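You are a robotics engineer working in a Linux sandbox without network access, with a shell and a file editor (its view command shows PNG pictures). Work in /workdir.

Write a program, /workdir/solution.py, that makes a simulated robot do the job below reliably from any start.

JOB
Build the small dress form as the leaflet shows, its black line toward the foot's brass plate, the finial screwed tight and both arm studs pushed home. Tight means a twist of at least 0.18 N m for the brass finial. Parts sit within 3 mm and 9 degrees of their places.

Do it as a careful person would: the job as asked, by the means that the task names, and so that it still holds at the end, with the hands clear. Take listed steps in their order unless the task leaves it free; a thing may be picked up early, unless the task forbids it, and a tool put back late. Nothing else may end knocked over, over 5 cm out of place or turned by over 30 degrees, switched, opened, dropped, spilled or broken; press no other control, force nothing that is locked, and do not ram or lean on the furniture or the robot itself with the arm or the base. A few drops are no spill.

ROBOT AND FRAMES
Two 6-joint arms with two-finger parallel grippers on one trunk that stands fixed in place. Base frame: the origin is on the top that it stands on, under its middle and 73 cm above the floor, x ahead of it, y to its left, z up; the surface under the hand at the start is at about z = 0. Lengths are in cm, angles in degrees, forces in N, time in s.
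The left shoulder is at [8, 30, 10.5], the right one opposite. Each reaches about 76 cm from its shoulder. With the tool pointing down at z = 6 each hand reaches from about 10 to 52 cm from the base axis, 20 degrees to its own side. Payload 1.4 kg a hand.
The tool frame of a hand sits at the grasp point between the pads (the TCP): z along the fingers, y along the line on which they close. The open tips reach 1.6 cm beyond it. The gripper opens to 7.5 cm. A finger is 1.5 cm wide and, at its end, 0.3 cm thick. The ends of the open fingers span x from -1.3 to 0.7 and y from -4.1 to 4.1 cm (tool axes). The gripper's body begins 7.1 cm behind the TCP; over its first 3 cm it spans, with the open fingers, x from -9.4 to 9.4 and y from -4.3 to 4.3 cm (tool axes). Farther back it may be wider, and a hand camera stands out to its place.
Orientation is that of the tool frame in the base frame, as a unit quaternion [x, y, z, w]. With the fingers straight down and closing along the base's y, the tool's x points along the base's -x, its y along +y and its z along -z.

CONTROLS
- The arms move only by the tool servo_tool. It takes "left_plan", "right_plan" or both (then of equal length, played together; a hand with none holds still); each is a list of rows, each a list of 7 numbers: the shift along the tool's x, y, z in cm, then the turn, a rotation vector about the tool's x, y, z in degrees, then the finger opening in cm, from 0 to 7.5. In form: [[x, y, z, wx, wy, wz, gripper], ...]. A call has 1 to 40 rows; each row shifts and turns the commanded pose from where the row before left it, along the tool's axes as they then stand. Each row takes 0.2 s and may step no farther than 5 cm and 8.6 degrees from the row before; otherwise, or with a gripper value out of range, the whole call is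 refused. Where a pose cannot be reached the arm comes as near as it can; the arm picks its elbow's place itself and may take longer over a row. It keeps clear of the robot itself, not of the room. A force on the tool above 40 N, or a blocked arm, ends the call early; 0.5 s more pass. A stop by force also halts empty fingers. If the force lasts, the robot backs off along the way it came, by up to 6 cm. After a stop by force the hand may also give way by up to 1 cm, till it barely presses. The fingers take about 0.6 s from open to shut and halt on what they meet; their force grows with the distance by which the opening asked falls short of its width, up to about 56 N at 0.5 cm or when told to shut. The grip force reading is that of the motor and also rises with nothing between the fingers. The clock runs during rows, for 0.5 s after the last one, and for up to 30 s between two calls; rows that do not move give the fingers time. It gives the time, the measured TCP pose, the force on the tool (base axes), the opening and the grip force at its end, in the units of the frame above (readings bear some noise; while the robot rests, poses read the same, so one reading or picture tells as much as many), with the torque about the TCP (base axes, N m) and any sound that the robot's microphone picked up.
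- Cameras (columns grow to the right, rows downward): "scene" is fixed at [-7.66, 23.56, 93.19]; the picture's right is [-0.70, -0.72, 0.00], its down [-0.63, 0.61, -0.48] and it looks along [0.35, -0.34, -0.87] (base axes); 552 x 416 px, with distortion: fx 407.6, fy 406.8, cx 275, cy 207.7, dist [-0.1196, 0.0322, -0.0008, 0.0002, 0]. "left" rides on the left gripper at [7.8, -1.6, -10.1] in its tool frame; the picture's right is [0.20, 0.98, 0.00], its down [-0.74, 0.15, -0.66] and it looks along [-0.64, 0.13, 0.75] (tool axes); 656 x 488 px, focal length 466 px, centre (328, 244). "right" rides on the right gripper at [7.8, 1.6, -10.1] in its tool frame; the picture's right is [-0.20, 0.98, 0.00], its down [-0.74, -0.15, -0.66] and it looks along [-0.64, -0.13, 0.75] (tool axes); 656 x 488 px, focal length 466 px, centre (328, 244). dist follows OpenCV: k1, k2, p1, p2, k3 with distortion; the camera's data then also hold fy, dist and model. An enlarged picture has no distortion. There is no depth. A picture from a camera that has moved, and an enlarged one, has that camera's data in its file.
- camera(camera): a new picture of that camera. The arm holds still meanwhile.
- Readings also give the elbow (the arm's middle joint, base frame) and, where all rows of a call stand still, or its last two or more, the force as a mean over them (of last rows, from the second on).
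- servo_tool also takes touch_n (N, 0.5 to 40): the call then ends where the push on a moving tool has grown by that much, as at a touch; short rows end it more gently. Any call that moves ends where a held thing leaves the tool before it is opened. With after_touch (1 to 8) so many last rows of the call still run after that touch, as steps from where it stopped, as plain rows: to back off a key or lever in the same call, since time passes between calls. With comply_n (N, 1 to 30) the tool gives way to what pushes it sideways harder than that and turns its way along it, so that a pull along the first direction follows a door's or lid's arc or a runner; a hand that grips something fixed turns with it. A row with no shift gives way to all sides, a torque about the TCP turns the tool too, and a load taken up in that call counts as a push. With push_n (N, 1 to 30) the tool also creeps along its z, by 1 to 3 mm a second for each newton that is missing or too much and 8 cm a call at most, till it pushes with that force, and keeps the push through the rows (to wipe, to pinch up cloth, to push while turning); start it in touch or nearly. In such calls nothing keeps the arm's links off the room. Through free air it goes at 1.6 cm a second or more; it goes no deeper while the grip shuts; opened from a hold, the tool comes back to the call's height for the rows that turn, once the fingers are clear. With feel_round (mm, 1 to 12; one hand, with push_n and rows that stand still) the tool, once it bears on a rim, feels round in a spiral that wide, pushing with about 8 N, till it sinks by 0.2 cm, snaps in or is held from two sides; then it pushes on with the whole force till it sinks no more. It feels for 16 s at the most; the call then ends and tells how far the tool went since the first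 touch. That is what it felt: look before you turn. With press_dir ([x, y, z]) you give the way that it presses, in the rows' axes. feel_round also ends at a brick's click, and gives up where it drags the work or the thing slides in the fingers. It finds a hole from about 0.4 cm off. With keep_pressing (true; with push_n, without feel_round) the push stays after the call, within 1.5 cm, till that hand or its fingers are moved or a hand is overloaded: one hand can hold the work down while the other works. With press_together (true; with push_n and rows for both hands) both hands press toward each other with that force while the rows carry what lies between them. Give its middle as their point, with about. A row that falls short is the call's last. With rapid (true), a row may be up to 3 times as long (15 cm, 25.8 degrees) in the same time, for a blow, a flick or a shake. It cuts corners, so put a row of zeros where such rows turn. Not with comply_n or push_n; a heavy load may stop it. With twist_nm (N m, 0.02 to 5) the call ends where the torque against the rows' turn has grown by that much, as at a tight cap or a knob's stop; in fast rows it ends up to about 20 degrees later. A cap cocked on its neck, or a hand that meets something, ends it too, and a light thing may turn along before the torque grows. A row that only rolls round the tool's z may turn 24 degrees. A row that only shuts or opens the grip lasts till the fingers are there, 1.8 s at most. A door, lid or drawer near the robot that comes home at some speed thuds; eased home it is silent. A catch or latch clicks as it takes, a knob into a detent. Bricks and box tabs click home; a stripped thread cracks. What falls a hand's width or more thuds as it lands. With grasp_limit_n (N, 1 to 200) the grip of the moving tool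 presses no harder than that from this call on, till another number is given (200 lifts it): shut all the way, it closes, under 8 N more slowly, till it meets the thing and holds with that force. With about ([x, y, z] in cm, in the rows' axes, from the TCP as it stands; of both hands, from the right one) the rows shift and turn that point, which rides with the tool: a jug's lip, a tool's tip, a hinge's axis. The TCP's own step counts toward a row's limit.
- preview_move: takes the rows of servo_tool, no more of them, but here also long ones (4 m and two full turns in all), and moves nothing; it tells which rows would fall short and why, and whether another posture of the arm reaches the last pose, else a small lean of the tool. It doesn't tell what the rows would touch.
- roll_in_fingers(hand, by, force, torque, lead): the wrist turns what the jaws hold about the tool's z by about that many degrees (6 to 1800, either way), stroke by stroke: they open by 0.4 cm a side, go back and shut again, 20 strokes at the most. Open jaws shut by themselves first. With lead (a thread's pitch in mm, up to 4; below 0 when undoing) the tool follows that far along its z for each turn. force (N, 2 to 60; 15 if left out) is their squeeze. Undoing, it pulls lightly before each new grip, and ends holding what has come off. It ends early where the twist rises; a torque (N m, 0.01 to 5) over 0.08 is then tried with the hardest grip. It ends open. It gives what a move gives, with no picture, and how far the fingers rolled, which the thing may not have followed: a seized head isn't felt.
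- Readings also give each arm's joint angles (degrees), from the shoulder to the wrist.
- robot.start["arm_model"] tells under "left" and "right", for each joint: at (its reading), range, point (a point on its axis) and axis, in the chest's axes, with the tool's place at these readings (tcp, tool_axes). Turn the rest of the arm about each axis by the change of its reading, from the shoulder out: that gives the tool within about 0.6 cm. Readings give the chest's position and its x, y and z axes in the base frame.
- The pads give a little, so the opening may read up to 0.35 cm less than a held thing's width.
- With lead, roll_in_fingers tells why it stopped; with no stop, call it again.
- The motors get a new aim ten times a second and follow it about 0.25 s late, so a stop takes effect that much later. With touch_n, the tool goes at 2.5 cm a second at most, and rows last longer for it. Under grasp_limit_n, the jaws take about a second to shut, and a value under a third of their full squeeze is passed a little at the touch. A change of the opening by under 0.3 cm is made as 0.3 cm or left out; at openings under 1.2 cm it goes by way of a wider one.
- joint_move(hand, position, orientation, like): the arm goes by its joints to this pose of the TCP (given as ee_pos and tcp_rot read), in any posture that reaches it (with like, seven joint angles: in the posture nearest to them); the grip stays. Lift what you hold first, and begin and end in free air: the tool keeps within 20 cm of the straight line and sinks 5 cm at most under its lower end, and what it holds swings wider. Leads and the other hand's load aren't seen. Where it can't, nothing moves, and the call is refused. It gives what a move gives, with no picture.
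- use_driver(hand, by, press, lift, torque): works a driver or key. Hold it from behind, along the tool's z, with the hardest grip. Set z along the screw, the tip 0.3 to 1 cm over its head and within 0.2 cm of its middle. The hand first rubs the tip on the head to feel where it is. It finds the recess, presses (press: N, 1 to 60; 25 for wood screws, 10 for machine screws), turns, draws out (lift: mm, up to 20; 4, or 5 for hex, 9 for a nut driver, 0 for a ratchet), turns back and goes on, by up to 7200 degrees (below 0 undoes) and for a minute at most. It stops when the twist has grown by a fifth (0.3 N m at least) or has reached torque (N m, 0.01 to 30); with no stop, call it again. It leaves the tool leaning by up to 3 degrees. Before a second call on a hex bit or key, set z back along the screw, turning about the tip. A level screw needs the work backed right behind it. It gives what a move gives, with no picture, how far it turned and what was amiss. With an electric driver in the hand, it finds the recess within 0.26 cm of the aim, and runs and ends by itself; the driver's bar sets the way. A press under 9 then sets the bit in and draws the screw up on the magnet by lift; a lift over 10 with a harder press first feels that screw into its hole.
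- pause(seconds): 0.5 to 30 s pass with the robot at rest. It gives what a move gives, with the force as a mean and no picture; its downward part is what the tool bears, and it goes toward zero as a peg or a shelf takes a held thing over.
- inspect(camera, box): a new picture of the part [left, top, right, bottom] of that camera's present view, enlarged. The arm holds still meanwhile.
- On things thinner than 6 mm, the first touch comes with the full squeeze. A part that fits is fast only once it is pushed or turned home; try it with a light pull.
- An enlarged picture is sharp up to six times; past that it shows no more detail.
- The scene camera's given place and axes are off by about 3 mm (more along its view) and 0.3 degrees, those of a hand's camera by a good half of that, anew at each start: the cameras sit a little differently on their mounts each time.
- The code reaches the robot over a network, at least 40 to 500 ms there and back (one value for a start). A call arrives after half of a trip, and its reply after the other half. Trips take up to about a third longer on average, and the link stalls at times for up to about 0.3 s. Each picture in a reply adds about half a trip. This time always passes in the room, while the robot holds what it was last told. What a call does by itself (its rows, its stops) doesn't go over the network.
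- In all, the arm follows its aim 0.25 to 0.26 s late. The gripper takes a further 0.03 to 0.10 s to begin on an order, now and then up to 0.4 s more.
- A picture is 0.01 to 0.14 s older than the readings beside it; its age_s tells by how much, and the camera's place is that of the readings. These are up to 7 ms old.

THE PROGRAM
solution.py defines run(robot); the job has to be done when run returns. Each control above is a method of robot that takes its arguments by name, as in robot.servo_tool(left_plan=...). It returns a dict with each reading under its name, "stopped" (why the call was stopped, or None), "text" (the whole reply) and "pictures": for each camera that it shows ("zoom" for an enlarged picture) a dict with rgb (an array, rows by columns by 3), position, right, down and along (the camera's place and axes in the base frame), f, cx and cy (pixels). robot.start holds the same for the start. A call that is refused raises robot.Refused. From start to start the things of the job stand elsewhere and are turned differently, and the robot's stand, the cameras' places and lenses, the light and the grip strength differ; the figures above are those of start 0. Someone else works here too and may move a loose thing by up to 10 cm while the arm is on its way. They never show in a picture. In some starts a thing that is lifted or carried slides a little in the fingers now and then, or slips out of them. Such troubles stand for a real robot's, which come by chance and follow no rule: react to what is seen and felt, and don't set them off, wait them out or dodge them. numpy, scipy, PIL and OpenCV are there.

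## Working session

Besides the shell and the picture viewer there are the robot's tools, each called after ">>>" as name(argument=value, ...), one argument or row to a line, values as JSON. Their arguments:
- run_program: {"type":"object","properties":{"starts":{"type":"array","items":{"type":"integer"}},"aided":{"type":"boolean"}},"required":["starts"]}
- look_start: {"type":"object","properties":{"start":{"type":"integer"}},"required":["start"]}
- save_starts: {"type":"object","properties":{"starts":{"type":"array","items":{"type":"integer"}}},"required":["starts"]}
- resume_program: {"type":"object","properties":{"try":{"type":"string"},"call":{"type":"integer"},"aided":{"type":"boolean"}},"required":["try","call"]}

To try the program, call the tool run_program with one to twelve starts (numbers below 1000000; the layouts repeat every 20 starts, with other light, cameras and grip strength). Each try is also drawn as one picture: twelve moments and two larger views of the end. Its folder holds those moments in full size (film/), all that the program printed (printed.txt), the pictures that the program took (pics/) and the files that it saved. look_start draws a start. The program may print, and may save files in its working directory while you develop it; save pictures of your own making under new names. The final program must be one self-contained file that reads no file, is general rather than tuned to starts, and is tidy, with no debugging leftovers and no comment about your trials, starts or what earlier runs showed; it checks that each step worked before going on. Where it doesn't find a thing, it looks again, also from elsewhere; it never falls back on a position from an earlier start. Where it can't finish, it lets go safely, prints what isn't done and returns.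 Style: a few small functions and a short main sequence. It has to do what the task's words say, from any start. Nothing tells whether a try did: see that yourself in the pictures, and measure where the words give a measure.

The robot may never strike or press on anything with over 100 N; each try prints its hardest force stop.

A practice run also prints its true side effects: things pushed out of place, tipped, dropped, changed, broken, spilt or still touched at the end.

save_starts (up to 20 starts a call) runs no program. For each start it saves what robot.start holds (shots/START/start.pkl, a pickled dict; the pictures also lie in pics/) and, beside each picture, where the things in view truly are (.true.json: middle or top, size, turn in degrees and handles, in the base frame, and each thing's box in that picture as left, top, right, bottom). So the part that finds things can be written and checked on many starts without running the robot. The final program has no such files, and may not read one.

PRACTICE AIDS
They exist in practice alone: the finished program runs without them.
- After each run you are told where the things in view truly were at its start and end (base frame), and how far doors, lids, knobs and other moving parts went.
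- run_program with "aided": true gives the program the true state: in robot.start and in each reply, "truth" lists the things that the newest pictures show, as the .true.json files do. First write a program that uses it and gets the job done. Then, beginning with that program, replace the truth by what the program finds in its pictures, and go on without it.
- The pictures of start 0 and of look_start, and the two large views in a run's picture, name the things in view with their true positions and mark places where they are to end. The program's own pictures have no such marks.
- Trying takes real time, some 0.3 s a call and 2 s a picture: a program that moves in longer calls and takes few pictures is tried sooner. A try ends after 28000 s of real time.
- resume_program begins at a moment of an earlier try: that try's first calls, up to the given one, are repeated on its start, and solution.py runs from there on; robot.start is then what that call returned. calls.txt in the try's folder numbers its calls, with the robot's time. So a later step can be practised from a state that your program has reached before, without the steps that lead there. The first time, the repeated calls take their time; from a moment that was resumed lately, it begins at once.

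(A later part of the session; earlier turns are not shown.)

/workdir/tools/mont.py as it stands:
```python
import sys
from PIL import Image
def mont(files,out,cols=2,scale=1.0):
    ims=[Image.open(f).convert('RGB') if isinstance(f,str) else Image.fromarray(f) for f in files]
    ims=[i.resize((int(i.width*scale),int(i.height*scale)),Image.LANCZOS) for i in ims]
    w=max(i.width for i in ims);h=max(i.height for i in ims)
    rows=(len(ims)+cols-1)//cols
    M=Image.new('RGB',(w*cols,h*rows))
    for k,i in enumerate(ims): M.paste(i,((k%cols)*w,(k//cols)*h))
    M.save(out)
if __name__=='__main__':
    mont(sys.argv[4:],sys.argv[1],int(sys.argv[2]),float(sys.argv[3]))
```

```bash
cd /workdir && cat src/main.py src/dv.py src/x22.py tools/b.sh
```

```text
# ---------------------------------------------------------------- the building site

@contextmanager
def supposing(cell, foot, without=()):
    """For planning: the form stands finished on this foot, and only the given loose parts are gone from the table."""
    real = dict(cell.places)
    cell.places.update({"foot": foot, **{name: foot @ up(SEATS[name]) for name in ("column", *without)}})
    try:
        yield
    finally:
        cell.places.clear()
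        cell.places.update(real)


def site_costs(cell, foot):
    """How awkward the steps of the job would be, one after the other, with the foot at this place."""
    racked = cell.places["column"] @ symmetries("column")
    with supposing(cell, foot, LOOSE):
        holes = stud_holes(cell).values()
        yield sum(best_presser(arm, hole).cost for arm, hole in zip(cell.arms, holes))
        for name in ("shoulder", "hem plate", "stem", "finial"):
            yield min((grip.cost for grip in build_grips(cell, name, foot, False)), default=np.inf)
        yield min((grip_cost(grip, "column", racked).min() for grip in build_grips(cell, "column", foot, False)),
                  default=np.inf)
        yield sum(min(grip.cost for grip in starting_grips(cell, hole)) for hole in holes)
        yield sum(taking_cost(cell, name) - 1 for name in STUDS)
        yield 40 / max(len(orbit_of(arm, cell.places["finial"])) + 0.1 for arm in cell.arms)
        yield 3 * min(grip.cost for grip in build_grips(cell, "shoulder", foot))
    ends = apply(foot, [(0, 0, 1), (0, 0, 27)])
    hidden = near_sight_lines(cell.scene.eye, ends, MAST[:, :3], MAST[:, 3] + 2).any(0) | ~cell.scene.frames(ends, 20)
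    yield 3 * hidden.any()


def in_the_way(cell, name, site, spots):
    """For each spot of a loose part, infinite if it is on the site or could not be taken beside the form."""
    near = np.linalg.norm((spots - site)[:, :2, 3], axis=1) - BLOCKS[name][0][2] - 6.8
    with supposing(cell, site, [other for other in LOOSE if SEATS[other] < SEATS[name]]):
        costs = taking_costs(cell, name, spots)
    return np.where((near > 1.2) & (costs < 4), 0, np.inf)


def choose_site(cell):
    """The place for the foot at which both arms get at the form best, with few parts to be cleared away."""
    foot, options = cell.places["foot"], []
    moving = np.array([taking_cost(cell, name) for name in LOOSE]).clip(max=8)
    grid = np.mgrid[18:43:2, -14:15:2, 60:121:6].reshape(3, -1).T
    for x, y, heading in grid[np.abs((grid - (26, 0, 90)) / (1, 1, 4)).sum(1).argsort()]:
        site = upright((x, y, 0), heading + 180 * (abs(wrap(heading - heading_of(foot))) > 90))
        if free_space(cell.places, site[:3, 3], ("foot", *LOOSE)) > 8.2:
            crowd = np.array([free_space({name: cell.places[name]}, site[:3, 3]) for name in LOOSE])
            total = 0.5 * moving[crowd < 9].sum() + 0.2 * (crowd < 12).sum()
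            for cost in site_costs(cell, site):
                total += cost
                if total > min((option[0] for option in options), default=1e3):
                    break
            else:
                options.append((total, site))
    if not options:
        raise Trouble("there is no place where the arms can build the form")
    dev_log("site", options[-1][0], options[-1][1][:2, 3], heading_of(options[-1][1]), quiet=True)  #dev
    return options[-1][1]


def place_foot(cell):
    site = choose_site(cell)
    for name in LOOSE:
        if in_the_way(cell, name, site, cell.places[name][None])[0]:
            bring(cell, name, lambda spots: in_the_way(cell, name, site, spots) + (16 - gap(site, spots)[0]).clip(0) / 6)

    def off_site(spots):
        shift, angle = gap(site, spots)
        return np.where((shift < 1.2) & (angle < 4), 0, np.inf)

    bring(cell, "foot", off_site, [site])


# ---------------------------------------------------------------- the finished form

def lean_of(cell):
    """How far the finial stands beside the foot's axis, by the scene camera; None if that cannot be seen."""
    points = apply(cell.places["foot"], [(0, 0, 27), (5, 0, 1), (-5, 0, 1), (0, 5, 1), (0, -5, 1)])
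    for arm in cell.arms:
        stand_aside(arm, cell.scene.eye, points)
    view, shifts = cell.overview(points[:3]), []
    for group in ({"foot": cell.places["foot"]}, crown(cell.places)):
        place = next(iter(group.values()))
        mesh = joined({name: inv(place) @ at for name, at in group.items()})
        found = fit([view], mesh, [place], 2.5, (1, 1, 0.02, 0.5, 0.5, 3), (*group, "column"))
        dev_log("lean", found.score, found.seen, (found.pose - place)[:3, 3], quiet=True)  #dev
        if found.score < 0.3:
            return None
        shifts.append((found.pose - place)[:3, 3] * [1, 1, 0])
    return shifts[1] - shifts[0]


def straighten(cell):
    """The column has play in the foot and can stay leaning; stand it upright by the finial."""
    for attempt in range(5):
        lean, finial = lean_of(cell), cell.places["finial"]
        if attempt if lean is None else np.linalg.norm(lean) < 0.32 + 0.05 * attempt:
            return
        arm, grasps = go_to_finial(cell)
        axis, grasp = sweep_back(arm, finial, grasps), grasps[len(grasps) // 2]
        arm.go(*[(axis @ grasp, 0, 1) for grasp in grasps[:len(grasps) // 2]])
        arm.settle(up(0.5) @ axis @ grasp, axis @ grasp, 0.2)
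        arm.jaws(0, 15)
        goal = pose((finial - axis)[:3, 3] * [1, 1, 0] if lean is None else -lean) @ arm.tool
        for _ in range(2):
            arm.go((goal, 0, 6))
            arm.trim()
        arm.jaws(3.2)
        arm.jaws(5.5)
        arm.go((backed(arm.aim, 4), 0, 4))
    raise Trouble("the form does not stay upright")


# ---------------------------------------------------------------- the whole job

def keep_track(cell):
    """Notice the loose things at whose places the scene camera shows bare table."""
    view = View(cell.robot.camera(camera="scene")["pictures"]["scene"], cell.blocked)
    for name in ("holder", *LOOSE):
        if name in cell.places and cell.places[name][2, 3] < 0.6:
            _, y, a, b, _, _, top = BLOCKS[name][0]
            inside, around = (apply(cell.places[name], ring(z, share * a, share * b, 2) + [0, y, 0])
                              for z, share in ((top, 0.7), (0, 2.2)))
            inside, around = inside[view.shows(inside, (name,))], around[view.shows(around)]
            if min(len(inside), len(around)) > 12:
                tints = [np.median(tint(sample(view.rgb, view.project(points))), 0) for points in (inside, around)]
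                if np.linalg.norm((tints[0] - tints[1]) / TINT_SPREAD) < 0.5:
                    dev_log("gone", name, tints[0] - tints[1])  #dev
                    find_again(cell, name)


def put_aside(cell, arm):
    """Set the load down at the easiest free spot."""
    pitch = pitch_of(settled(arm.held, arm.tool @ arm.hold))
    grip, spots = Grip(arm, inv(arm.hold), opening_for(arm.held), 0), free_spots(cell, arm.held, pitch, 1000)
    costs = putting_cost(grip, arm.held, spots) + gap(arm.tool, spots)[0] / 50
    if np.isinf(costs).all():
        raise Trouble(f"no place to put the {arm.held} down")
    rest(arm.other)
    set_down(grip, spots[costs.argmin()])


def come_clear(arm):
    """After a mishap, draw the hand back from whatever it stands at; a threaded load goes up off the column."""
    arm.anchor()
    if arm.held in SEATS:
        x, y, z = (inv(arm.places["foot"]) @ arm.tool @ arm.hold)[:3, 3]
        top = 4 if np.hypot(x, y) > 3 or arm.held == "column" else 27.5
        arm.go((up(max(top + 1 - z, 0)) @ arm.aim, 0, int(2 * (top - z))))
    elif arm.room(arm.q[None])[0] < 1:
        if not arm.held and arm.width > 0.5:
            arm.jaws(arm.width + 1.5)
        ways = np.array([backed(arm.aim, 4), up(4) @ arm.aim, up(2) @ backed(arm.aim, 3)])
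        q, reach = arm.joints(ways)
        arm.go((ways[np.argmax(arm.room(q) + reach.clip(max=0))], 0, 6))


def note_drop(cell, arm):
    """Take note of a load that has left the fingers; returns it in a list if it has to be looked for."""
    name, load, foot = arm.held, arm.tool @ arm.hold, cell.places.get("foot")
    arm.held, arm.weight = None, 0.0
    if name in SEATS and name != "finial":
        x, y, z = (inv(foot) @ load)[:3, 3]
        if np.hypot(x, y) < 1.5 and z < (2.8 if name == "column" else 24.8):
            cell.places[name] = foot @ up(SEATS[name])
            return []
    cell.places[name] = settled(name, load)
    cell.fallen.add(name)
    return [name]


def recover(cell, trouble):
    """Free the hands and find what has been lost, so that the step can begin anew."""
    lost = [trouble.name] if isinstance(trouble, Lost) else []
    for arm in cell.arms:
        if arm.held:
            arm.jaws(0)
        if arm.held and arm.width < 0.5:
            lost = [name for name in lost if name != arm.held] + note_drop(cell, arm)
        come_clear(arm)
    for arm in cell.arms:
        if arm.held in ("foot", *LOOSE):
            lost = [name for name in lost if name != arm.held]
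            check_hold(arm)
            put_aside(cell, arm)
    for name in dict.fromkeys(lost):
        if name in cell.places:
            find_again(cell, name)


def persist(cell, step, *names):
    """Carry out a step, and after a mishap put things in order and begin it again."""
    trouble = None
    for _ in range(6):
        try:
            if trouble:
                recover(cell, trouble)
            keep_track(cell)
            for name in sorted(cell.fallen):
                stand_up(cell, name)
            return step(cell, *names)
        except Trouble as error:
            trouble = error
            dev_trouble(cell, trouble)  #dev
    raise trouble


def withdraw(cell):
    """Put down whatever the hands hold and fold the arms back."""
    with suppress(Trouble):
        for arm in cell.arms:
            come_clear(arm)
            if arm.held:
                put_aside(cell, arm)
    for arm in cell.arms:
        with suppress(Trouble):
            rest(arm)


STEPS = {
    "find the parts": (survey,),
    "place the foot": (place_foot,),
    "set the column": (set_column,),
    **{f"thread the {name}": (thread, name) for name in list(SEATS)[1:-1]},
    "start the finial": (start_finial,),
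    "tighten the finial": (tighten_finial,),
    **{f"push {name} home": (fit_stud, name) for name in STUDS},
    "stand the form upright": (straighten,),
}


def run(robot):
    cell, todo = Cell(robot), dict(STEPS)
    cell = start(robot); todo = {k: v for k, v in todo.items() if k not in cell.__dict__.setdefault("done", [])}  #dev
    try:
        for title, step in list(todo.items()):
            persist(cell, *step)
            del todo[title]
            cell.done.append(title); checkpoint(cell, "%02d" % len(cell.done))  #dev
        print("The dress form is built.")
    except (Trouble, robot.Refused) as trouble:
        print(f"Stopped: {trouble}. Not done: {', '.join(todo)}.")
    withdraw(cell)
    dev_end(cell)  #dev
import pickle,time
from PIL import Image
np.set_printoptions(precision=2,suppress=True,linewidth=200)
NAMES={'black foot':'foot','turned stem':'stem','brass finial':'finial','dress form leaflet':'leaflet','parts holder':'holder'}
def tname(t): return NAMES.get(t['name'],t['name'].replace(' section',''))
def tpose(t):
    n=tname(t);return pose(t['centre'],rot(2,t['yaw']))@pose([0,.2 if n=='bust' else 0,-t['size'][2]/2])
def truths(r): return {tname(t):tpose(t) for t in r.get('truth',[]) if 'stud' not in t['name']}
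def tr(r,n): return [(t['centre'],t['yaw'],t['tilt']) for t in r.get('truth',[]) if tname(t)==n]
def extra(r): return [l for l in r['text'].split('\n') if not l.startswith(('left_','right_','chest','t:','left joints','right joints','stops so far'))]
def dev_reply(a):
    e=extra(a.reply)
    if e: dev_log('   !',a.hand,a.reply.get('t'),str(e)[:150],quiet='short' in str(e))
def proj(c,P):
    d=np.asarray(P,float)-c['position'];z=d@c['along'];x=d@c['right']/z;y=d@c['down']/z
    if 'dist' in c:
        k=c['dist'];r2=x*x+y*y;g=1+k[0]*r2+k[1]*r2*r2;x,y=x*g,y*g
    return np.stack([c['cx']+c['f']*x,c['cy']+c.get('fy',c['f'])*y],-1),z
def snap(robot,name,cam,box=None,**extra):
    r=robot.camera(camera=cam) if box is None else robot.inspect(camera=cam,box=[int(b) for b in box])
    p=r['pictures'][cam if box is None else 'zoom']
    Image.fromarray(p['rgb']).save(name+'.png')
    pickle.dump(dict(cam={k:v for k,v in p.items() if k!='rgb'},r={k:v for k,v in r.items() if k!='pictures'},**extra),open(name+'.pkl','wb'))
    return r
def mount0(h):
    s=1 if h=='right' else -1
    M=np.array([[-.2*s,.98,0],[-.74,-.15*s,-.66],[-.64,-.13*s,.755]]).T
    return pose([7.8,1.6*s,-10.1],Rotation.from_matrix(M).as_matrix())
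def draw(view,items,im=None,skip=None):
    im=view.rgb.copy() if im is None else im
    for mesh,P,col,*sk in items:
        pts=visible_outline(view,mesh,P,sk)[0]
        for u in view.project(pts): cv2.circle(im,tuple((u*16).round().astype(int)),14,col,-1,cv2.LINE_AA,4)
    return im
def label(im,s): cv2.putText(im,s,(4,22),0,0.7,(0,0,0),4);cv2.putText(im,s,(4,22),0,0.7,(255,255,0),2);return im
def dev_view(a,v): pass
def save_view(name,v,**extra):
    Image.fromarray(v.rgb).save(name+'.png',compress_level=1);pickle.dump(dict({k:x for k,x in v.__dict__.items() if k not in('rgb','blocked')},**extra),open(name+'.pkl','wb'))
def load_view(name):
    v=View.__new__(View);v.__dict__.update(pickle.load(open(name+'.pkl','rb')));v.rgb=np.array(Image.open(name+'.png').convert('RGB'));v.blocked=None;return v
OPT=[]
def dev_options(o): OPT.append(sorted(o,key=lambda x:-x[1].score))
def fmt(a): return f'{a:.2f}' if isinstance(a,(float,np.floating)) else str(a)
def dev_log(*a,quiet=False):
    s=' '.join(map(fmt,a));open('log.txt','a').write(s+'\n')
    if not quiet and str(a[0]) not in('sight',' cost','mount'): print(s)
PV=["every row is in reach"]
def dev_preview(a,r):
    k=''.join(c for c in r['text'] if not c.isdigit())
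    if k not in PV: PV.append(k);print('PREVIEW',{k:v for k,v in r.items() if k not in('truth',)})
NF=[0]
def dev_fit(view,name,f,mesh=None,skip=None):
    NF[0]+=1;im=view.rgb.copy();pts=visible_outline(view,mesh or MESHES[name],f.pose,skip or (name,))[0]
    for u in view.project(pts): cv2.circle(im,tuple((u*16).round().astype(int)),12,(255,0,255),-1,cv2.LINE_AA,4)
    Image.fromarray(label(im[::-1,::-1].copy(),f'{NF[0]} {name} {f.score:.2f}')).save(f'f{NF[0]:03}.jpg',quality=88)
TRUE={};RAW={};CALLS=[0];STATE=None
class Spy:
    def __init__(s,robot): s.r=robot;s.start=robot.start;s.Refused=robot.Refused;s.note(robot.start)
    def note(s,r):
        TRUE.update(truths(r));RAW.update({tname(t):t for t in r.get('truth',[])})
    def __getattr__(s,k):
        def g(**kw):
            CALLS[0]+=1;r=getattr(s.r,k)(**kw);s.note(r);return r
        return g
KEEP=('errors','mount','given_mount','held','hold','weight','bias','force','command','posture','opening','barred','doubt')
def checkpoint(c,tag):
    st=dict(calls=CALLS[0],cell={k:v for k,v in c.__dict__.items() if k not in('robot','left','right','arms','scene')},arms=[{k:getattr(a,k) for k in KEEP} for a in c.arms],reply={k:v for k,v in c.left.reply.items() if k!='pictures'})
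    pickle.dump(st,open(f'ck_{tag.replace(" ","_")}.pkl','wb'));dev_log('CK',tag,CALLS[0],c.left.reply['t'],quiet=True)
def start(robot):
    r=Spy(robot)
    if STATE is None: return Cell(r)
    import base64;st=pickle.loads(base64.b64decode(STATE));CALLS[0]=st['calls'];r.start=st['reply'];c=Cell(r)
    c.places.update(st['cell'].pop('places'));c.__dict__.update(st['cell'])
    for a,d in zip(c.arms,st['arms']): a.doubt=0;a.__dict__.update(d)
    return c
def truly(c,*names,cams=('scene','right','left')):
    o={}
    for cam in cams:
        for t in c.robot.camera(camera=cam).get('truth',[]):
            if tname(t) in names: o.setdefault(tname(t),(t['centre'],t['yaw'],t['tilt']))
        if len(o)==len(names): break
    return o
def true_studs(c):
    if not RAW: return
    T=[t for cam in ('right','left') for t in c.robot.camera(camera=cam).get('truth',[])];S=[t for t in T if tname(t)=='shoulder']
    if S: return sorted({(*((np.array(t['centre'])-S[0]['centre'])@rot(2,S[0]['yaw'])).round(2).tolist(),t['tilt']) for t in T if 'stud' in t['name'] and t['centre'][2]>10}),S[0]['centre'],S[0]['tilt']
NT=[0]
def dev_trouble(c,t):
    import traceback
    NT[0]+=1;dev_log('TROUBLE',NT[0],CALLS[0],c.left.reply['t'],t,'<',' '.join(f.name for f in traceback.extract_tb(t.__traceback__)[1:]))
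    for cam in('scene','left','right'): snap(c.robot,f't{NT[0]}{cam}',cam)
    if NT[0]>=MAXT: raise SystemExit
MAXT=8
def dev_end(c): pass
def rack(c,a):
    T=c.robot.camera(camera=a.hand).get('truth',[]);H=[t for t in T if tname(t)=='holder']
    if not H: return None
    return np.array(H[0]['centre']),H[0]['tilt'],sorted(round(float(((np.array(t['centre'])-H[0]['centre'])@rot(2,H[0]['yaw']))[0]),1) for t in T if 'stud' in t['name'])
def run(robot):
    c=start(robot)
    for st in list(STEPS.values())[:3]: persist(c,*st)
    checkpoint(c,'col')
    for name in STUDS:
        for k,out in enumerate((.15,-.15,.35,.15,.35,0)):
            G=table_grips(c,name);cs=np.array([grip_cost(g,name,c.places[name][None])[0] for g in G]);cs[:14]-=1
            i=(cs+RANDOM.uniform(0,.5,len(cs))).argmin();g=G[i];arm=g.arm
            if np.isinf(cs[i]): break
            close_on(g._replace(grasp=up(out)@g.grasp),name);w=arm.width;r0=rack(c,arm);home=arm.aim
            seat=arm.places["holder"]@RACKED[name];axis=arm.places["holder"][:3,:3]@RACKED[name][:3,2].round();pivot=seat[:3,3]+axis
            locate(arm,'holder',IN_HAND);d0=(arm.tool@arm.hold-arm.places["holder"]@RACKED[name])[:3,3]@axis
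            level=nudge(arm.aim,pivot,np.r_[0,0,0,np.degrees(np.cross(seat[:3,2],axis))])
            rocks=2*np.array([(0,0),(1,0),(0,1),(-1,0),(0,-1),(0,0)])@seat[:3,:2].T
            first=[(nudge(level,pivot,np.r_[0.28*k*axis,rock]),(0,0,-1),3) for k,rock in enumerate(rocks)]
            holder_stays(arm,name,[(first,axis,-9)]);d1=(arm.tool@arm.hold-arm.places["holder"]@RACKED[name])[:3,3]@axis;r1=rack(c,arm)
            dev_log('TRIAL',name[-1],arm.hand[0],i//7,i%7-3,'out',float(out),'w',w,'d',d0,d1,*(('holder',(r1[0]-r0[0])@axis,r0[1],r1[1],r0[2],r1[2]) if r0 and r1 else ()),quiet=True)
            arm.go((pose(-.6*axis)@level,0,6),(home,0,3));arm.places['holder']=seat@inv(RACKED[name]);let_go(arm,g.opening,seat);arm.go((backed(arm.aim),0,5))
    for name in STUDS:
        for k in range(2):
            p=c.places[name].copy()
            persist(c,lambda c:bring(c,name,lambda s:np.where(gap(p,s)[0]>8,0,np.inf)))
#!/bin/bash
# usage: b.sh xN [checkpoint.pkl]
cd /workdir; f=""; for m in kin shapes see arm world find calib survey hand plan job stud main; do [ -f src/$m.py ] && f="$f src/$m.py"; done
cat $f src/dv.py src/$1.py > solution.py
[ -n "$2" ] && echo "STATE='$(base64 -w0 $2)'" >> solution.py && python3 -c "import pickle;print('call',pickle.load(open('$2','rb'))['calls'])"
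python3 -c "import ast;ast.parse(open('solution.py').read())"
```

```bash
cd /workdir && grep TRIAL runs/046_start*/log.txt | sed 's/runs.046_start//; s/.log.txt:TRIAL//' | cut -c1-140
```

```text
41 1 r 11 0 out 0.15 w 1.96 d 0.19 1.33 holder 0.00 0 0 [-1.8, 1.9] [-1.9, 2.9]
41 1 r 11 0 out -0.15 w 1.96 d 0.39 1.70 holder -0.09 0 0 [-1.9, 2.1] [-1.9, 3.3]
41 1 r 10 0 out 0.35 w 1.98 d -0.05 0.38 holder 0.00 0 0 [-1.9, 2.4] [-1.8, 2.9]
41 1 r 8 0 out 0.15 w 1.94 d 0.13 1.17 holder 0.00 0 0 [-1.9, 2.4] [-1.9, 3.4]
41 1 r 8 0 out 0.35 w 0.00 d 0.10 1.65 holder 0.00 0 0 [-1.8, 4.0] [-1.8, 4.0]
41 1 r 10 0 out 0.00 w 0.00 d 0.03 1.33 holder 0.00 0 0 [-1.8, 4.0] [-1.8, 4.0]
41 2 l 0 0 out 0.15 w 1.94 d 0.43 1.18 holder -0.10 0 0 [-1.8, 4.2] [-2.7, 4.3]
41 2 l 1 0 out -0.15 w 1.98 d 0.01 0.05 holder 0.60 0 0 [-1.8, 4.3] [-1.8, 4.3]
41 2 l 0 0 out 0.35 w 1.94 d 0.19 0.73 holder 0.00 0 0 [-1.9, 4.2] [-2.4, 4.2]
41 2 l 1 0 out 0.15 w 1.94 d 0.08 0.89 holder -0.10 0 0 [-1.8, 4.2] [-2.8, 4.2]
41 2 l 0 0 out 0.35 w 1.94 d 0.17 0.66 holder -0.10 0 0 [-1.8, 4.3] [-2.4, 4.3]
41 2 l 1 0 out 0.00 w 1.96 d 0.00 0.03 holder 0.49 0 0 [-1.9, 4.2] [-1.9, 4.2]
43 1 r 8 0 out 0.15 w 1.96 d 0.26 0.61 holder -0.00 0 0 [-1.9, 1.8] [-1.9, 2.2]
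43 1 r 9 0 out -0.15 w 1.96 d -0.01 0.34 holder 0.10 0 0 [-1.9, 1.9] [-1.9, 2.2]
43 1 r 10 2 out 0.35 w 1.93 d -0.18 0.63 holder 0.01 0 0 [-2.0, 1.8] [-1.9, 2.7]
43 1 r 10 0 out 0.15 w 0.00 d 1.46 2.49 holder 0.00 0 0 [-8.1, 1.8] [-8.1, 1.8]
43 1 r 9 0 out 0.35 w 1.96 d 0.11 0.81 holder 0.11 0 0 [-8.0, 1.9] [-8.1, 2.5]
43 1 r 9 0 out 0.00 w 1.96 d 0.09 0.70 holder 0.00 0 0 [-6.9, 2.5] [-6.9, 3.2]
43 2 l 1 -1 out 0.15 w 0.00 d 0.29 1.52 holder 0.00 0 0 [-6.6, 2.3] [-6.6, 2.3]
43 2 l 0 0 out -0.15 w 0.00 d 0.26 1.33 holder 0.00 0 0 [-6.6, 2.3] [-6.6, 2.3]
43 2 l 1 0 out 0.35 w 0.00 d 0.02 1.11 holder 0.00 0 0 [-6.8, 2.3] [-6.8, 2.3]
43 2 l 1 0 out 0.15 w 0.00 d 0.28 1.46 holder 0.00 0 0 [-6.8, 2.3] [-6.8, 2.3]
43 2 l 0 0 out 0.35 w 0.00 d 0.07 1.15 holder 0.00 0 0 [-6.8, 2.3] [-6.8, 2.3]
43 2 l 1 0 out 0.00 w 0.00 d 0.11 1.27 holder 0.00 0 0 [-6.8, 2.3] [-6.8, 2.3]
51 1 r 7 0 out 0.15 w 1.94 d 0.33 0.85 holder 0.03 0 0 [-1.8, 1.8] [-1.8, 2.4]
51 1 r 9 0 out -0.15 w 1.96 d -0.00 0.59 holder 0.02 0 0 [-1.9, 1.9] [-1.9, 2.5]
51 1 r 8 0 out 0.35 w 1.98 d 0.19 0.49 holder 0.16 0 0 [-1.8, 2.0] [-1.9, 2.2]
51 1 r 9 0 out 0.15 w 1.98 d -0.02 0.53 holder 0.12 0 0 [-1.8, 1.9] [-1.9, 2.4]
51 1 r 9 0 out 0.35 w 1.92 d 0.11 0.46 holder 0.05 0 0 [-1.9, 1.9] [-1.8, 2.3]
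51 1 r 9 0 out 0.00 w 1.98 d 0.16 0.62 holder 0.14 0 0 [-1.8, 1.9] [-1.9, 2.4]
```

```bash
cd /workdir && grep -n -E "drawn|locate.*holder|shut|TROUBLE|pin|hold " runs/046_start50/log.txt | cut -c1-160 | head -50
```

```text
121:shut hem plate 5.68
122:hold 2 hem plate 0.77 0.91 5.68 [ 0.13  0.14 -0.08] [-1.36  1.41  0.47]
131:shut rib 4.88
132:hold 5 rib 0.82 0.90 4.88 [ 0.08 -0.06 -0.1 ] [0.14 1.04 0.41]
140:shut foot 3.00
141:hold 8 foot 0.66 0.60 3.00 [0.09 0.05 0.07] [-0.56  0.87  0.12]
143:locate 10 holder 0.52 0.61 [ 0.19  0.18 -0.03] [ 0.06  0.41 -0.48]
144:locate 11 holder 0.61 0.31 [ 0.04 -0.07  0.02] [ 0.13  0.33 -4.55]
149:shut column 0.92
150:locate 12 holder 0.34 0.22 [ 1.01 -0.01  2.38] [ 1.39 -1.44  7.98]
151:drawn 0.00 [27.62 -2.99 -0.01]
152:locate 13 holder 0.37 0.65 [0.6  0.5  0.01] [0.26 0.58 5.27]
153:locate 14 holder 0.07 0.30 [-0.92  2.34 -0.12] [ 0.   -0.02 -1.66]
154:TROUBLE 1 283 403.30 the holder is not where it was < set_column fetch take draw_out close_on locate
246:TROUBLE 2 414 666.90 cannot find the holder < recover find_again
247:locate 15 holder 0.13 0.73 [ 2.41 -0.27  0.22] [ 0.08  0.03 -9.29]
248:TROUBLE 3 425 682.10 the holder is not where it was < set_column fetch take draw_out close_on look_down_at locate
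303:locate 16 holder 0.29 0.63 [ 0.23  0.17 -0.02] [0.4  0.61 0.55]
304:TROUBLE 4 461 761.90 the holder is not where it was < set_column fetch take draw_out close_on look_down_at locate
322:locate 17 holder 0.36 0.63 [ 0.32 -0.13  0.1 ] [-0.32  0.47 -0.08]
323:locate 18 holder 0.13 0.38 [-2.26  0.45  1.09] [ 0.03 -0.15 -0.32]
324:TROUBLE 5 489 799.60 the holder is not where it was < set_column fetch take draw_out close_on locate
348:locate 19 holder 0.35 0.63 [ 0.17 -0.16  0.11] [-0.25  0.35 -0.48]
349:locate 20 holder 0.12 0.29 [-1.97  0.98  0.62] [-0.03  0.02 -0.4 ]
350:TROUBLE 6 519 839.20 the holder is not where it was < set_column fetch take draw_out close_on locate
```

```bash
cd /workdir && D=runs/046_start50 && python3 tools/mont.py /tmp/m.png 3 0.7 $D/f010.jpg $D/f011.jpg $D/f012.jpg $D/f013.jpg $D/f014.jpg $D/t1scene.png; sed -n 143,154p $D/log.txt | cut -c1-200
```

```text
locate 10 holder 0.52 0.61 [ 0.19  0.18 -0.03] [ 0.06  0.41 -0.48]
locate 11 holder 0.61 0.31 [ 0.04 -0.07  0.02] [ 0.13  0.33 -4.55]
   settle 0.59 0.70
   settle 0.03 0.47
   settle 0.17 0.50
at [ 0.15 -0.05 -0.05] [-0.31  0.35 -0.17] [-0.54  0.24 -0.7  -0.22 -0.64 -0.67]
shut column 0.92
locate 12 holder 0.34 0.22 [ 1.01 -0.01  2.38] [ 1.39 -1.44  7.98]
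drawn 0.00 [27.62 -2.99 -0.01]
locate 13 holder 0.37 0.65 [0.6  0.5  0.01] [0.26 0.58 5.27]
locate 14 holder 0.07 0.30 [-0.92  2.34 -0.12] [ 0.   -0.02 -1.66]
TROUBLE 1 283 403.30 the holder is not where it was < set_column fetch take draw_out close_on locate
```

View /tmp/m.png

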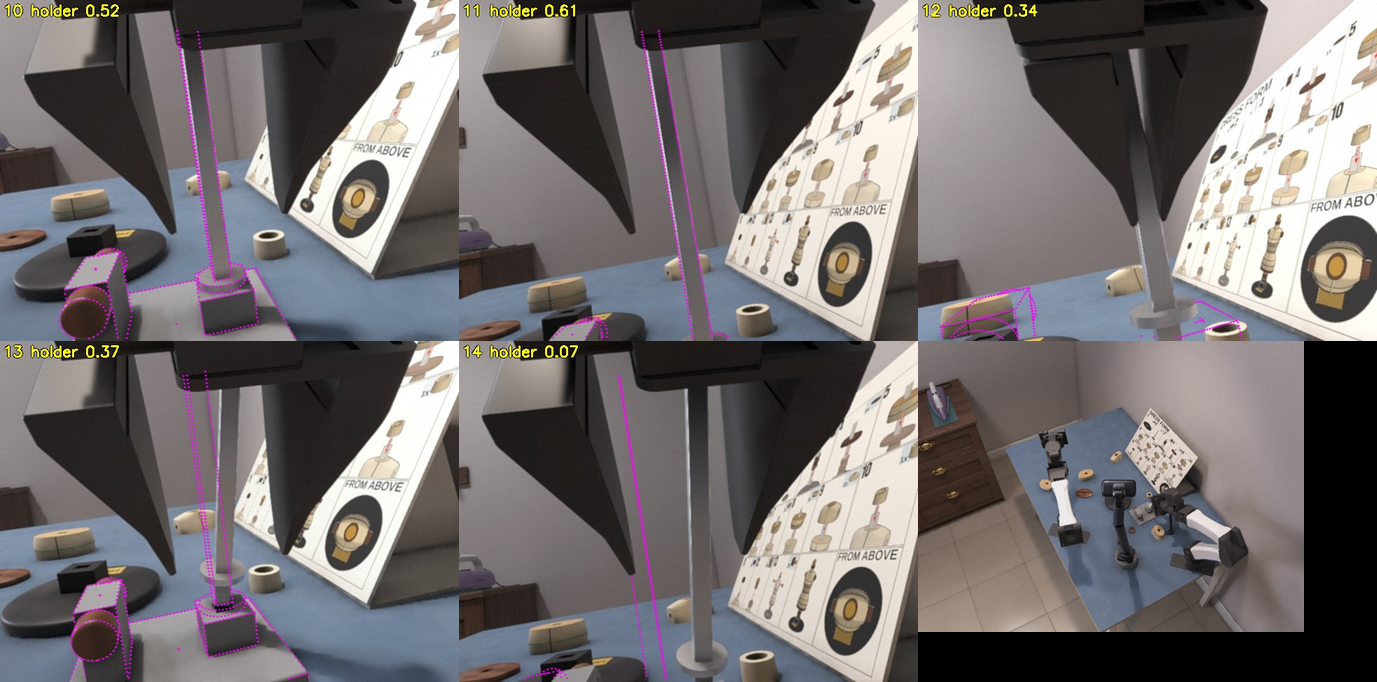

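```bash
cd /workdir && grep -n -E "drawn|locate|shut|TROUBLE|TRIAL|!|^at " runs/046_start43/log.txt | cut -c1-150 | sed -n '/shut column/,$p' | head -48; for s in 49 47; do echo == $s; grep -n -E "drawn|locate|shut|TROUBLE|TRIAL|tri " runs/046_start$s/log.txt | cut -c1-150 | sed -n '/shut column/,$p' | head -32; done
```

```text
109:shut column 0.94
110:locate 14 holder 0.71 0.45 [ 0.21 -0.62  0.14] [-0.44  0.35 -1.89]
111:drawn 0.77 [44.24 -5.68  0.35]
112:locate 15 holder 0.75 0.23 [0.02 0.09 0.01] [-0.4   0.34 -0.01]
113:drawn 3.00 [44.25 -5.59  0.36]
133:locate 22 holder 0.70 0.91 [-0.02  0.09 -0.38] [0.33 0.49 0.31]
137:at [ 0.01 -0.02  0.01] [ 0.16 -0.03 -0.05] [ 0.34  0.53  0.38 -0.58  0.82  0.78]
138:shut stud 1 1.96
139:locate 23 holder 0.63 0.75 [-0.    0.3  -0.08] [0.58 0.44 0.61]
140:locate 24 holder 0.67 0.79 [ 0.03 -0.29 -0.  ] [0.56 0.31 0.39]
141:drawn 0.61 [44.26 -5.49 -0.1 ]
142:TRIAL 1 r 8 0 out 0.15 w 1.96 d 0.26 0.61 holder -0.00 0 0 [-1.9, 1.8] [-1.9, 2.2]
143:locate 25 holder 0.65 1.00 [-0.15  0.9  -0.03] [0.24 0.55 0.62]
147:at [-0.02 -0.07  0.  ] [-0.25  0.14 -0.31] [ 0.29  0.89 -0.21  0.06  0.56  0.24]
148:shut stud 1 1.96
149:locate 26 holder 0.69 0.82 [ 0.05  0.01 -0.04] [0.51 0.54 0.17]
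150:locate 27 holder 0.69 0.82 [ 0.1  -0.31 -0.  ] [0.44 0.53 0.3 ]
151:drawn 0.34 [44.25 -4.9  -0.1 ]
152:TRIAL 1 r 9 0 out -0.15 w 1.96 d -0.01 0.34 holder 0.10 0 0 [-1.9, 1.9] [-1.9, 2.2]
153:locate 28 holder 0.58 0.95 [0.19 0.5  0.02] [-0.04  0.35 -0.43]
158:at [-0.01 -0.02  0.07] [ 0.03 -0.22  0.1 ] [-0.42  0.6  -0.68 -0.73 -0.37 -0.36]
159:shut stud 1 1.93
160:locate 29 holder 0.63 0.81 [ 0.1  -0.19 -0.01] [ 0.1   0.43 -0.05]
161:locate 30 holder 0.62 0.76 [ 0.31 -0.08  0.01] [-0.1   0.48  1.01]
162:drawn 0.63 [44.69 -4.37 -0.03]
163:TRIAL 1 r 10 2 out 0.35 w 1.93 d -0.18 0.63 holder 0.01 0 0 [-2.0, 1.8] [-1.9, 2.7]
164:locate 31 holder 0.59 0.98 [ 0.43  0.32 -0.06] [ 0.07  0.66 -0.3 ]
168:at [-0.01  0.05 -0.05] [0.09 0.13 0.22] [ 0.23  0.7  -0.01  0.12  0.49  0.53]
169:shut stud 1 0.00
170:locate 32 holder 0.62 0.78 [-0.22  1.03  0.01] [ 0.27  0.56 -6.35]
171:locate 33 holder 0.57 0.68 [ 0.15 -0.2   0.02] [ 0.31  0.54 -0.1 ]
172:drawn 2.49 [44.64 -2.94 -0.06]
173:TRIAL 1 r 10 0 out 0.15 w 0.00 d 1.46 2.49 holder 0.00 0 0 [-8.1, 1.8] [-8.1, 1.8]
174:locate 34 holder 0.64 1.00 [-0.06  0.92  0.06] [ 0.37  0.47 -6.33]
178:at [-0.02  0.06 -0.03] [0.24 0.18 0.14] [ 0.26  0.6   0.13 -0.08  0.67  0.53]
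179:shut stud 1 1.96
180:locate 35 holder 0.67 0.85 [-0.1   0.14 -0.03] [0.57 0.44 0.27]
181:locate 36 holder 0.66 0.82 [-0.01 -0.23 -0.03] [0.61 0.44 0.65]
182:drawn 0.81 [44.54 -2.94 -0.09]
183:TRIAL 1 r 9 0 out 0.35 w 1.96 d 0.11 0.81 holder 0.11 0 0 [-8.0, 1.9] [-8.1, 2.5]
184:locate 37 holder 0.61 0.99 [-0.04  1.17 -0.01] [ 0.4   0.44 -0.76]
188:at [-0.    0.07  0.07] [ 0.23 -0.22 -0.18] [ 0.23  0.41  0.61 -0.65  0.5   0.41]
189:shut stud 1 1.96
190:locate 38 holder 0.69 0.83 [-0.02  0.12 -0.01] [0.6  0.47 0.26]
191:locate 39 holder 0.68 0.84 [ 0.1  -0.26 -0.04] [ 0.6   0.45 -0.4 ]
192:drawn 0.70 [44.69 -1.82 -0.09]
193:TRIAL 1 r 9 0 out 0.00 w 1.96 d 0.09 0.70 holder 0.00 0 0 [-6.9, 2.5] [-6.9, 3.2]
194:locate 40 holder 0.62 0.86 [0.14 0.08 0.06] [-0.3   0.52 -1.22]
== 49
87:shut column 1.36
88:locate 6 holder 0.75 0.23 [ 0.69 -0.12  0.04] [-0.12 -0.35  0.61]
89:drawn 2.60 [ 36.2  -33.36   0.21]
90:locate 7 holder 0.42 0.22 [ 0.33 -0.69  2.12] [-0.02 -1.72 -0.29]
91:drawn 2.48 [ 36.53 -34.05   2.33]
96:  tri 9 column 0.66 0.31 [-0.12  0.07 -0.01  0.22 -0.02 -0.53]
97:  tri 10 column 0.00 0.00 [0. 0. 0. 0. 0. 0.]
98:  tri 11 foot 0.00 0.00 [0. 0. 0. 0. 0. 0.]
99:  tri 12 foot 0.00 0.00 [0. 0. 0. 0. 0. 0.]
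100:TROUBLE 1 174 291.10 the foot is not where it was < set_column join line_up triangulate
112:  tri 13 column 0.67 0.30 [-0.07 -0.02  0.03 -0.08  0.06 -0.45]
113:  tri 14 column 0.00 0.00 [0. 0. 0. 0. 0. 0.]
114:  tri 15 foot 0.00 0.00 [0. 0. 0. 0. 0. 0.]
115:  tri 16 foot 0.00 0.00 [0. 0. 0. 0. 0. 0.]
116:TROUBLE 2 202 329.60 the foot is not where it was < set_column join line_up triangulate
128:  tri 17 column 0.68 0.31 [-0.1   0.04  0.02  0.07 -0.02 -0.54]
129:  tri 18 column 0.00 0.00 [0. 0. 0. 0. 0. 0.]
130:  tri 19 foot 0.00 0.00 [0. 0. 0. 0. 0. 0.]
131:  tri 20 foot 0.00 0.00 [0. 0. 0. 0. 0. 0.]
132:TROUBLE 3 230 368.80 the foot is not where it was < set_column join line_up triangulate
144:  tri 21 column 0.66 0.31 [-0.08  0.02 -0.03  0.11  0.11 -0.62]
145:  tri 22 column 0.57 0.31 [-0.44 -0.21 -0.02 -1.35  0.29  1.2 ]
146:  tri 23 foot 0.00 0.00 [0. 0. 0. 0. 0. 0.]
147:  tri 24 foot 0.67 0.99 [0.41 0.02 0.2  0.28 0.53 0.47]
159:locate 26 holder 0.41 0.23 [-0.38  1.95 -0.11] [ 0.12  0.07 -0.14]
164:shut stud 1 0.00
165:locate 27 holder 0.33 0.38 [-0.02  0.35 -0.45] [-0.16  1.09  1.2 ]
== 47
200:shut column 0.94
201:locate 12 holder 0.65 0.47 [0.05 0.13 0.07] [0.3  1.61 0.49]
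202:drawn 0.54 [39.31 -5.39 -0.2 ]
203:locate 13 holder 0.71 0.27 [-0.06  0.04  0.02] [0.35 1.49 0.54]
204:drawn 2.46 [39.25 -5.34 -0.18]
209:  tri 15 column 0.57 0.31 [ 0.12  0.14 -0.44 -0.01 -0.22 -0.55]
210:  tri 16 column 0.57 0.32 [ 0.08 -0.77 -0.75  0.21 -0.93 -0.16]
211:  tri 17 foot 0.00 0.00 [0. 0. 0. 0. 0. 0.]
212:  tri 18 foot 0.67 0.92 [0.6  0.54 0.05 0.78 0.37 0.38]
225:locate 20 holder 0.48 0.99 [-0.07 -0.17 -0.21] [-0.13  0.82 -0.72]
230:shut stud 1 0.00
231:locate 21 holder 0.27 0.73 [-0.49  1.62  0.19] [-0.24  1.    8.07]
```

```bash
cd /workdir && A=runs/046_start49; B=runs/046_start47; C=runs/046_start43; python3 tools/mont.py /tmp/m.png 3 0.7 $A/f010.jpg $A/f026.jpg $A/f027.jpg $B/f020.jpg $B/f021.jpg $A/t1scene.png $C/f030.jpg $C/f031.jpg $C/f032.jpg; sed -n 92,111p $A/log.txt | cut -c1-170; sed -n 156,166p $A/log.txt | cut -c1-170; sed -n 222,232p $B/log.txt | cut -c1-170
```

```text
hold 8 column 0.55 0.34 1.36 [ 0.55 -0.31 -0.04] [-0.59 -0.28  0.39]
CK took column 168 283.60
join right column [[-1, -1], [-1, 1], [1, -1], [1, 1]] 40.05
NO vantage left foot inf None
  tri 9 column 0.66 0.31 [-0.12  0.07 -0.01  0.22 -0.02 -0.53]
  tri 10 column 0.00 0.00 [0. 0. 0. 0. 0. 0.]
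  tri 11 foot 0.00 0.00 [0. 0. 0. 0. 0. 0.]
  tri 12 foot 0.00 0.00 [0. 0. 0. 0. 0. 0.]
TROUBLE 1 174 291.10 the foot is not where it was < set_column join line_up triangulate
  blob [26.4  0.4] 6.27 [('foot', 0, 0.78), ('holder', 0, 0.0)]
  blob [ 32.4 -28. ] 1.14 [('hem plate', 0, 0.0), ('hip', 0, 0.0), ('waist', 0, 0.0)]
  blob [ 30.4 -34. ] 0.87 [('stem', 0, 0.0), ('neck', 0, 0.0), ('neck plate', 0, 0.0)]
  blob [ 31.2 -31.2] 0.82 [('stem', 0, 0.0), ('neck', 0, 0.0), ('neck plate', 0, 0.0)]
  blob [ 39.2 -29.6] 0.82 [('stem', 0, 0.0), ('neck', 0, 0.0), ('neck plate', 0, 0.0)]
  blob [ 36.8 -28.8] 0.77 [('stem', 0, 0.0), ('neck', 0, 0.0), ('neck plate', 0, 0.0)]
  blob [ 42.  -30.4] 0.63 [('stem', 0, 0.0), ('neck', 0, 0.0), ('neck plate', 0, 0.0)]
seen foot 0.78 [26.27  0.26  0.07]
found again foot [26.27  0.26  0.  ] 0.00
join right column [[-1, -1], [1, -1], [-1, 1], [1, 1]] 41.27
NO vantage left foot inf None
  lower [-0.16 -0.03 -0.01] [ 0.25  0.44 -0.1 ]
seated 25 column 0.79 [ 0.03 -0.06  0.03]
CK col 283 446.10
locate 26 holder 0.41 0.23 [-0.38  1.95 -0.11] [ 0.12  0.07 -0.14]
   settle 0.38 0.79
   settle 0.12 0.30
   settle 0.14 0.41
at [-0.07 -0.11  0.04] [ 0.12  0.18 -0.34] [-0.82  0.15  0.52 -0.36 -0.65 -1.18]
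shut stud 1 0.00
locate 27 holder 0.33 0.38 [-0.02  0.35 -0.45] [-0.16  1.09  1.2 ]
   ! right 572.70 ["right hand out of reach, approached as far as the arm can: row 1 (row 1: the arm can't take that pose from this posture; short by 0.0 cm and 3.0 deg
seated 19 column 0.59 [-0.36  0.05  0.2 ]
CK col 359 575.20
locate 20 holder 0.48 0.99 [-0.07 -0.17 -0.21] [-0.13  0.82 -0.72]
   settle 0.51 0.84
   settle 0.06 0.33
   settle 0.08 0.13
at [ 0.03 -0.08  0.01] [ 0.06  0.11 -0.04] [ 0.28  0.85  0.04 -0.18  0.38  0.28]
shut stud 1 0.00
locate 21 holder 0.27 0.73 [-0.49  1.62  0.19] [-0.24  1.    8.07]
```

View /tmp/m.png

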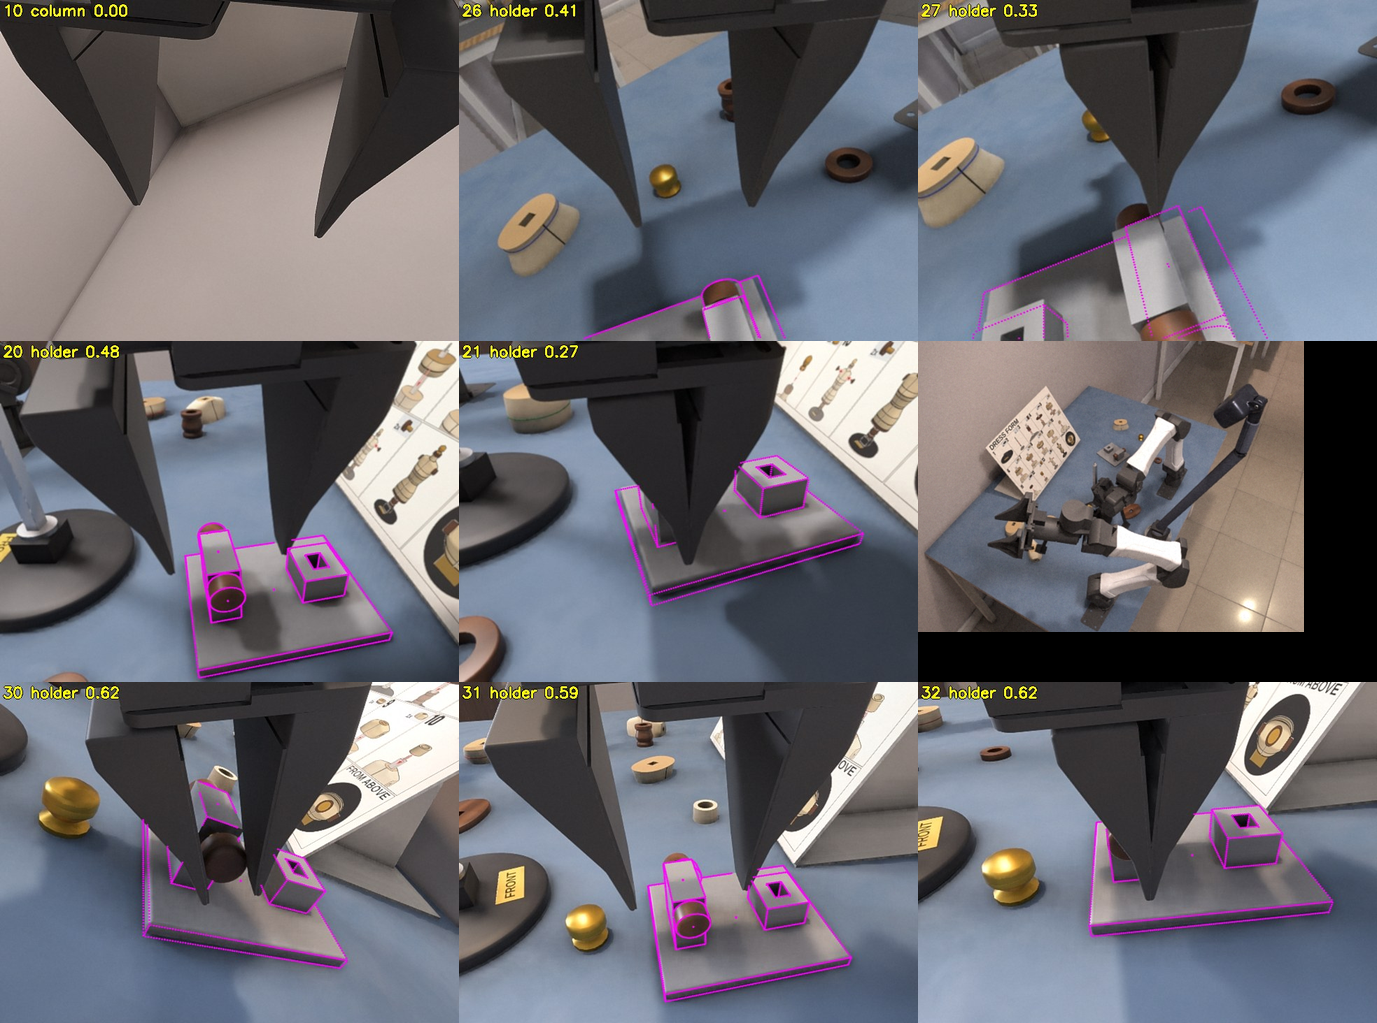

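```bash
cd /workdir
for s in 40 41 42 43 44 45 46 47 48 50; do echo "== $s: $(grep -c '^shut' runs/045_start$s/log.txt) grips; stud moves $(grep -c '^move stud' runs/045_start$s/log.txt); novant $(grep -c '^NO vant' runs/045_start$s/log.txt)"; grep -E "TROUBLE|found again|gone" runs/045_start$s/log.txt | grep -v "make out" | sed 's/TROUBLE [0-9]* [0-9]* //; s/is not where it was/lost/' | cut -c1-120; done; grep CK runs/045_start47/log.txt | awk '{printf "%s:%s ", $2, $NF}'
```

```text
== 40: 24 grips; stud moves 2; novant 0
1754.50 the hem plate lost < thread fetch bring take check_hold
found again hem plate [ 25.19 -32.06   0.  ] 0.00
2837.40 the finial does not take the thread < start_finial
== 41: 23 grips; stud moves 0; novant 0
1843.00 the finial does not take the thread < start_finial
1864.00 left arm: stopped in row 4 (left hand): the held thing left the tool; the commanded pose is now the measured one
found again finial [30.74  3.24  0.  ] 0.00
2968.30 the holder lost < fit_stud start_stud fetch take draw_out locate
found again holder [13.57 14.64  0.  ] 0.00
3086.60 the stud 2 lost < fit_stud start_stud sight_hole both_views triangulate
3342.40 cannot find the stud 2 < recover find_again
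3352.90 the stud 2 lost < stand_up look_over
3610.60 cannot find the stud 2 < recover find_again
3640.10 the stud 2 lost < stand_up look_over
== 42: 21 grips; stud moves 1; novant 1
413.30 the foot lost < set_column join line_up triangulate
found again foot [34.35 -4.28  0.  ] 0.00
2644.60 the stud 2 lost < fit_stud start_stud fetch take close_on locate
found again stud 2 [21.06 -1.38  1.03] 90.00
== 43: 30 grips; stud moves 1; novant 0
1963.70 the finial does not take the thread < start_finial
3329.70 the stud 1 does not come out of the holder < fit_stud start_stud fetch take draw_out
3585.90 no way to take the stud 2 < fit_stud start_stud fetch bring next_move
3594.30 no way to take the stud 2 < fit_stud start_stud fetch bring next_move
3601.80 no way to take the stud 2 < fit_stud start_stud fetch bring next_move
3609.20 no way to take the stud 2 < fit_stud start_stud fetch bring next_move
3616.90 no way to take the stud 2 < fit_stud start_stud fetch bring next_move
3624.40 no way to take the stud 2 < fit_stud start_stud fetch bring next_move
== 44: 19 grips; stud moves 0; novant 0
3467.60 the stud 1 lost < fit_stud press_studs face_hole sight_stud
3767.80 cannot find the stud 1 < recover find_again
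3779.70 the stud 1 lost < fit_stud start_stud fetch take close_on locate
4053.70 cannot find the stud 1 < recover find_again
4065.80 the stud 1 lost < fit_stud start_stud fetch take close_on locate
== 45: 18 grips; stud moves 0; novant 0
315.80 the foot lost < place_foot bring take check_hold
found again foot [20.1   3.82  0.  ] 0.00
2123.00 the stud 1 lost < fit_stud press_studs face_hole sight_stud
2391.90 cannot find the stud 1 < recover find_again
2402.20 the stud 1 lost < fit_stud start_stud fetch take close_on locate
2660.50 cannot find the stud 1 < recover find_again
2671.30 the stud 1 lost < fit_stud start_stud fetch take close_on locate
found again stud 1 [ 31.13 -10.38   1.03] 90.00
2736.60 no way to take the stud 1 < fit_stud start_stud fetch bring next_move
== 46: 21 grips; stud moves 1; novant 0
2088.20 the stud 2 lost < fit_stud start_stud fetch bring set_down locate
found again stud 2 [56.85 39.77  1.03] 90.00
== 47: 25 grips; stud moves 0; novant 0
1108.90 the bust lost < thread fetch bring take check_hold
found again bust [20.69 47.48  0.  ] 0.00
== 48: 20 grips; stud moves 0; novant 0
1829.70 the finial does not take the thread < start_finial
2109.50 the finial does not take the thread < start_finial
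2403.50 the finial does not take the thread < start_finial
2673.00 the finial does not take the thread < start_finial
2959.90 the finial does not take the thread < start_finial
3244.30 the finial does not take the thread < start_finial
== 50: 29 grips; stud moves 1; novant 0
871.30 the stem lost < thread fetch take close_on locate
found again stem [ 6.51 12.9   0.  ] 0.00
1856.40 the neck plate lost < thread join line_up both_views triangulate
2157.70 the finial does not take the thread < start_finial
2176.40 left arm: stopped in row 4 (left hand): the held thing left the tool; the commanded pose is now the measured one
found again finial [44.13 17.4   1.27] 88.00
2293.30 right arm: stopped in row 9 (right hand): the held thing left the tool; the commanded pose is now the measured o
found again finial [17.61 22.04  1.27] 88.00
3359.80 the stud 2 lost < fit_stud start_stud fetch bring set_down locate
3568.70 cannot find the stud 2 < recover find_again
01:318.00 02:456.00 took:493.70 03:527.70 took:554.70 04:604.70 took:669.30 05:723.10 took:794.80 06:843.20 took:917.60 07:967.50 took:1037.10 08:1082.90 took:1199.60 09:1243.40 took:1311.00 10:1352.80 took:1372.90 11:1410.60 took:1431.90 12:1473.20 took:1539.10 13:1572.80 14:2138.50 took:2172.30 15:2331.30 took:2462.00 16:2620.10 17:2627.80 
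```

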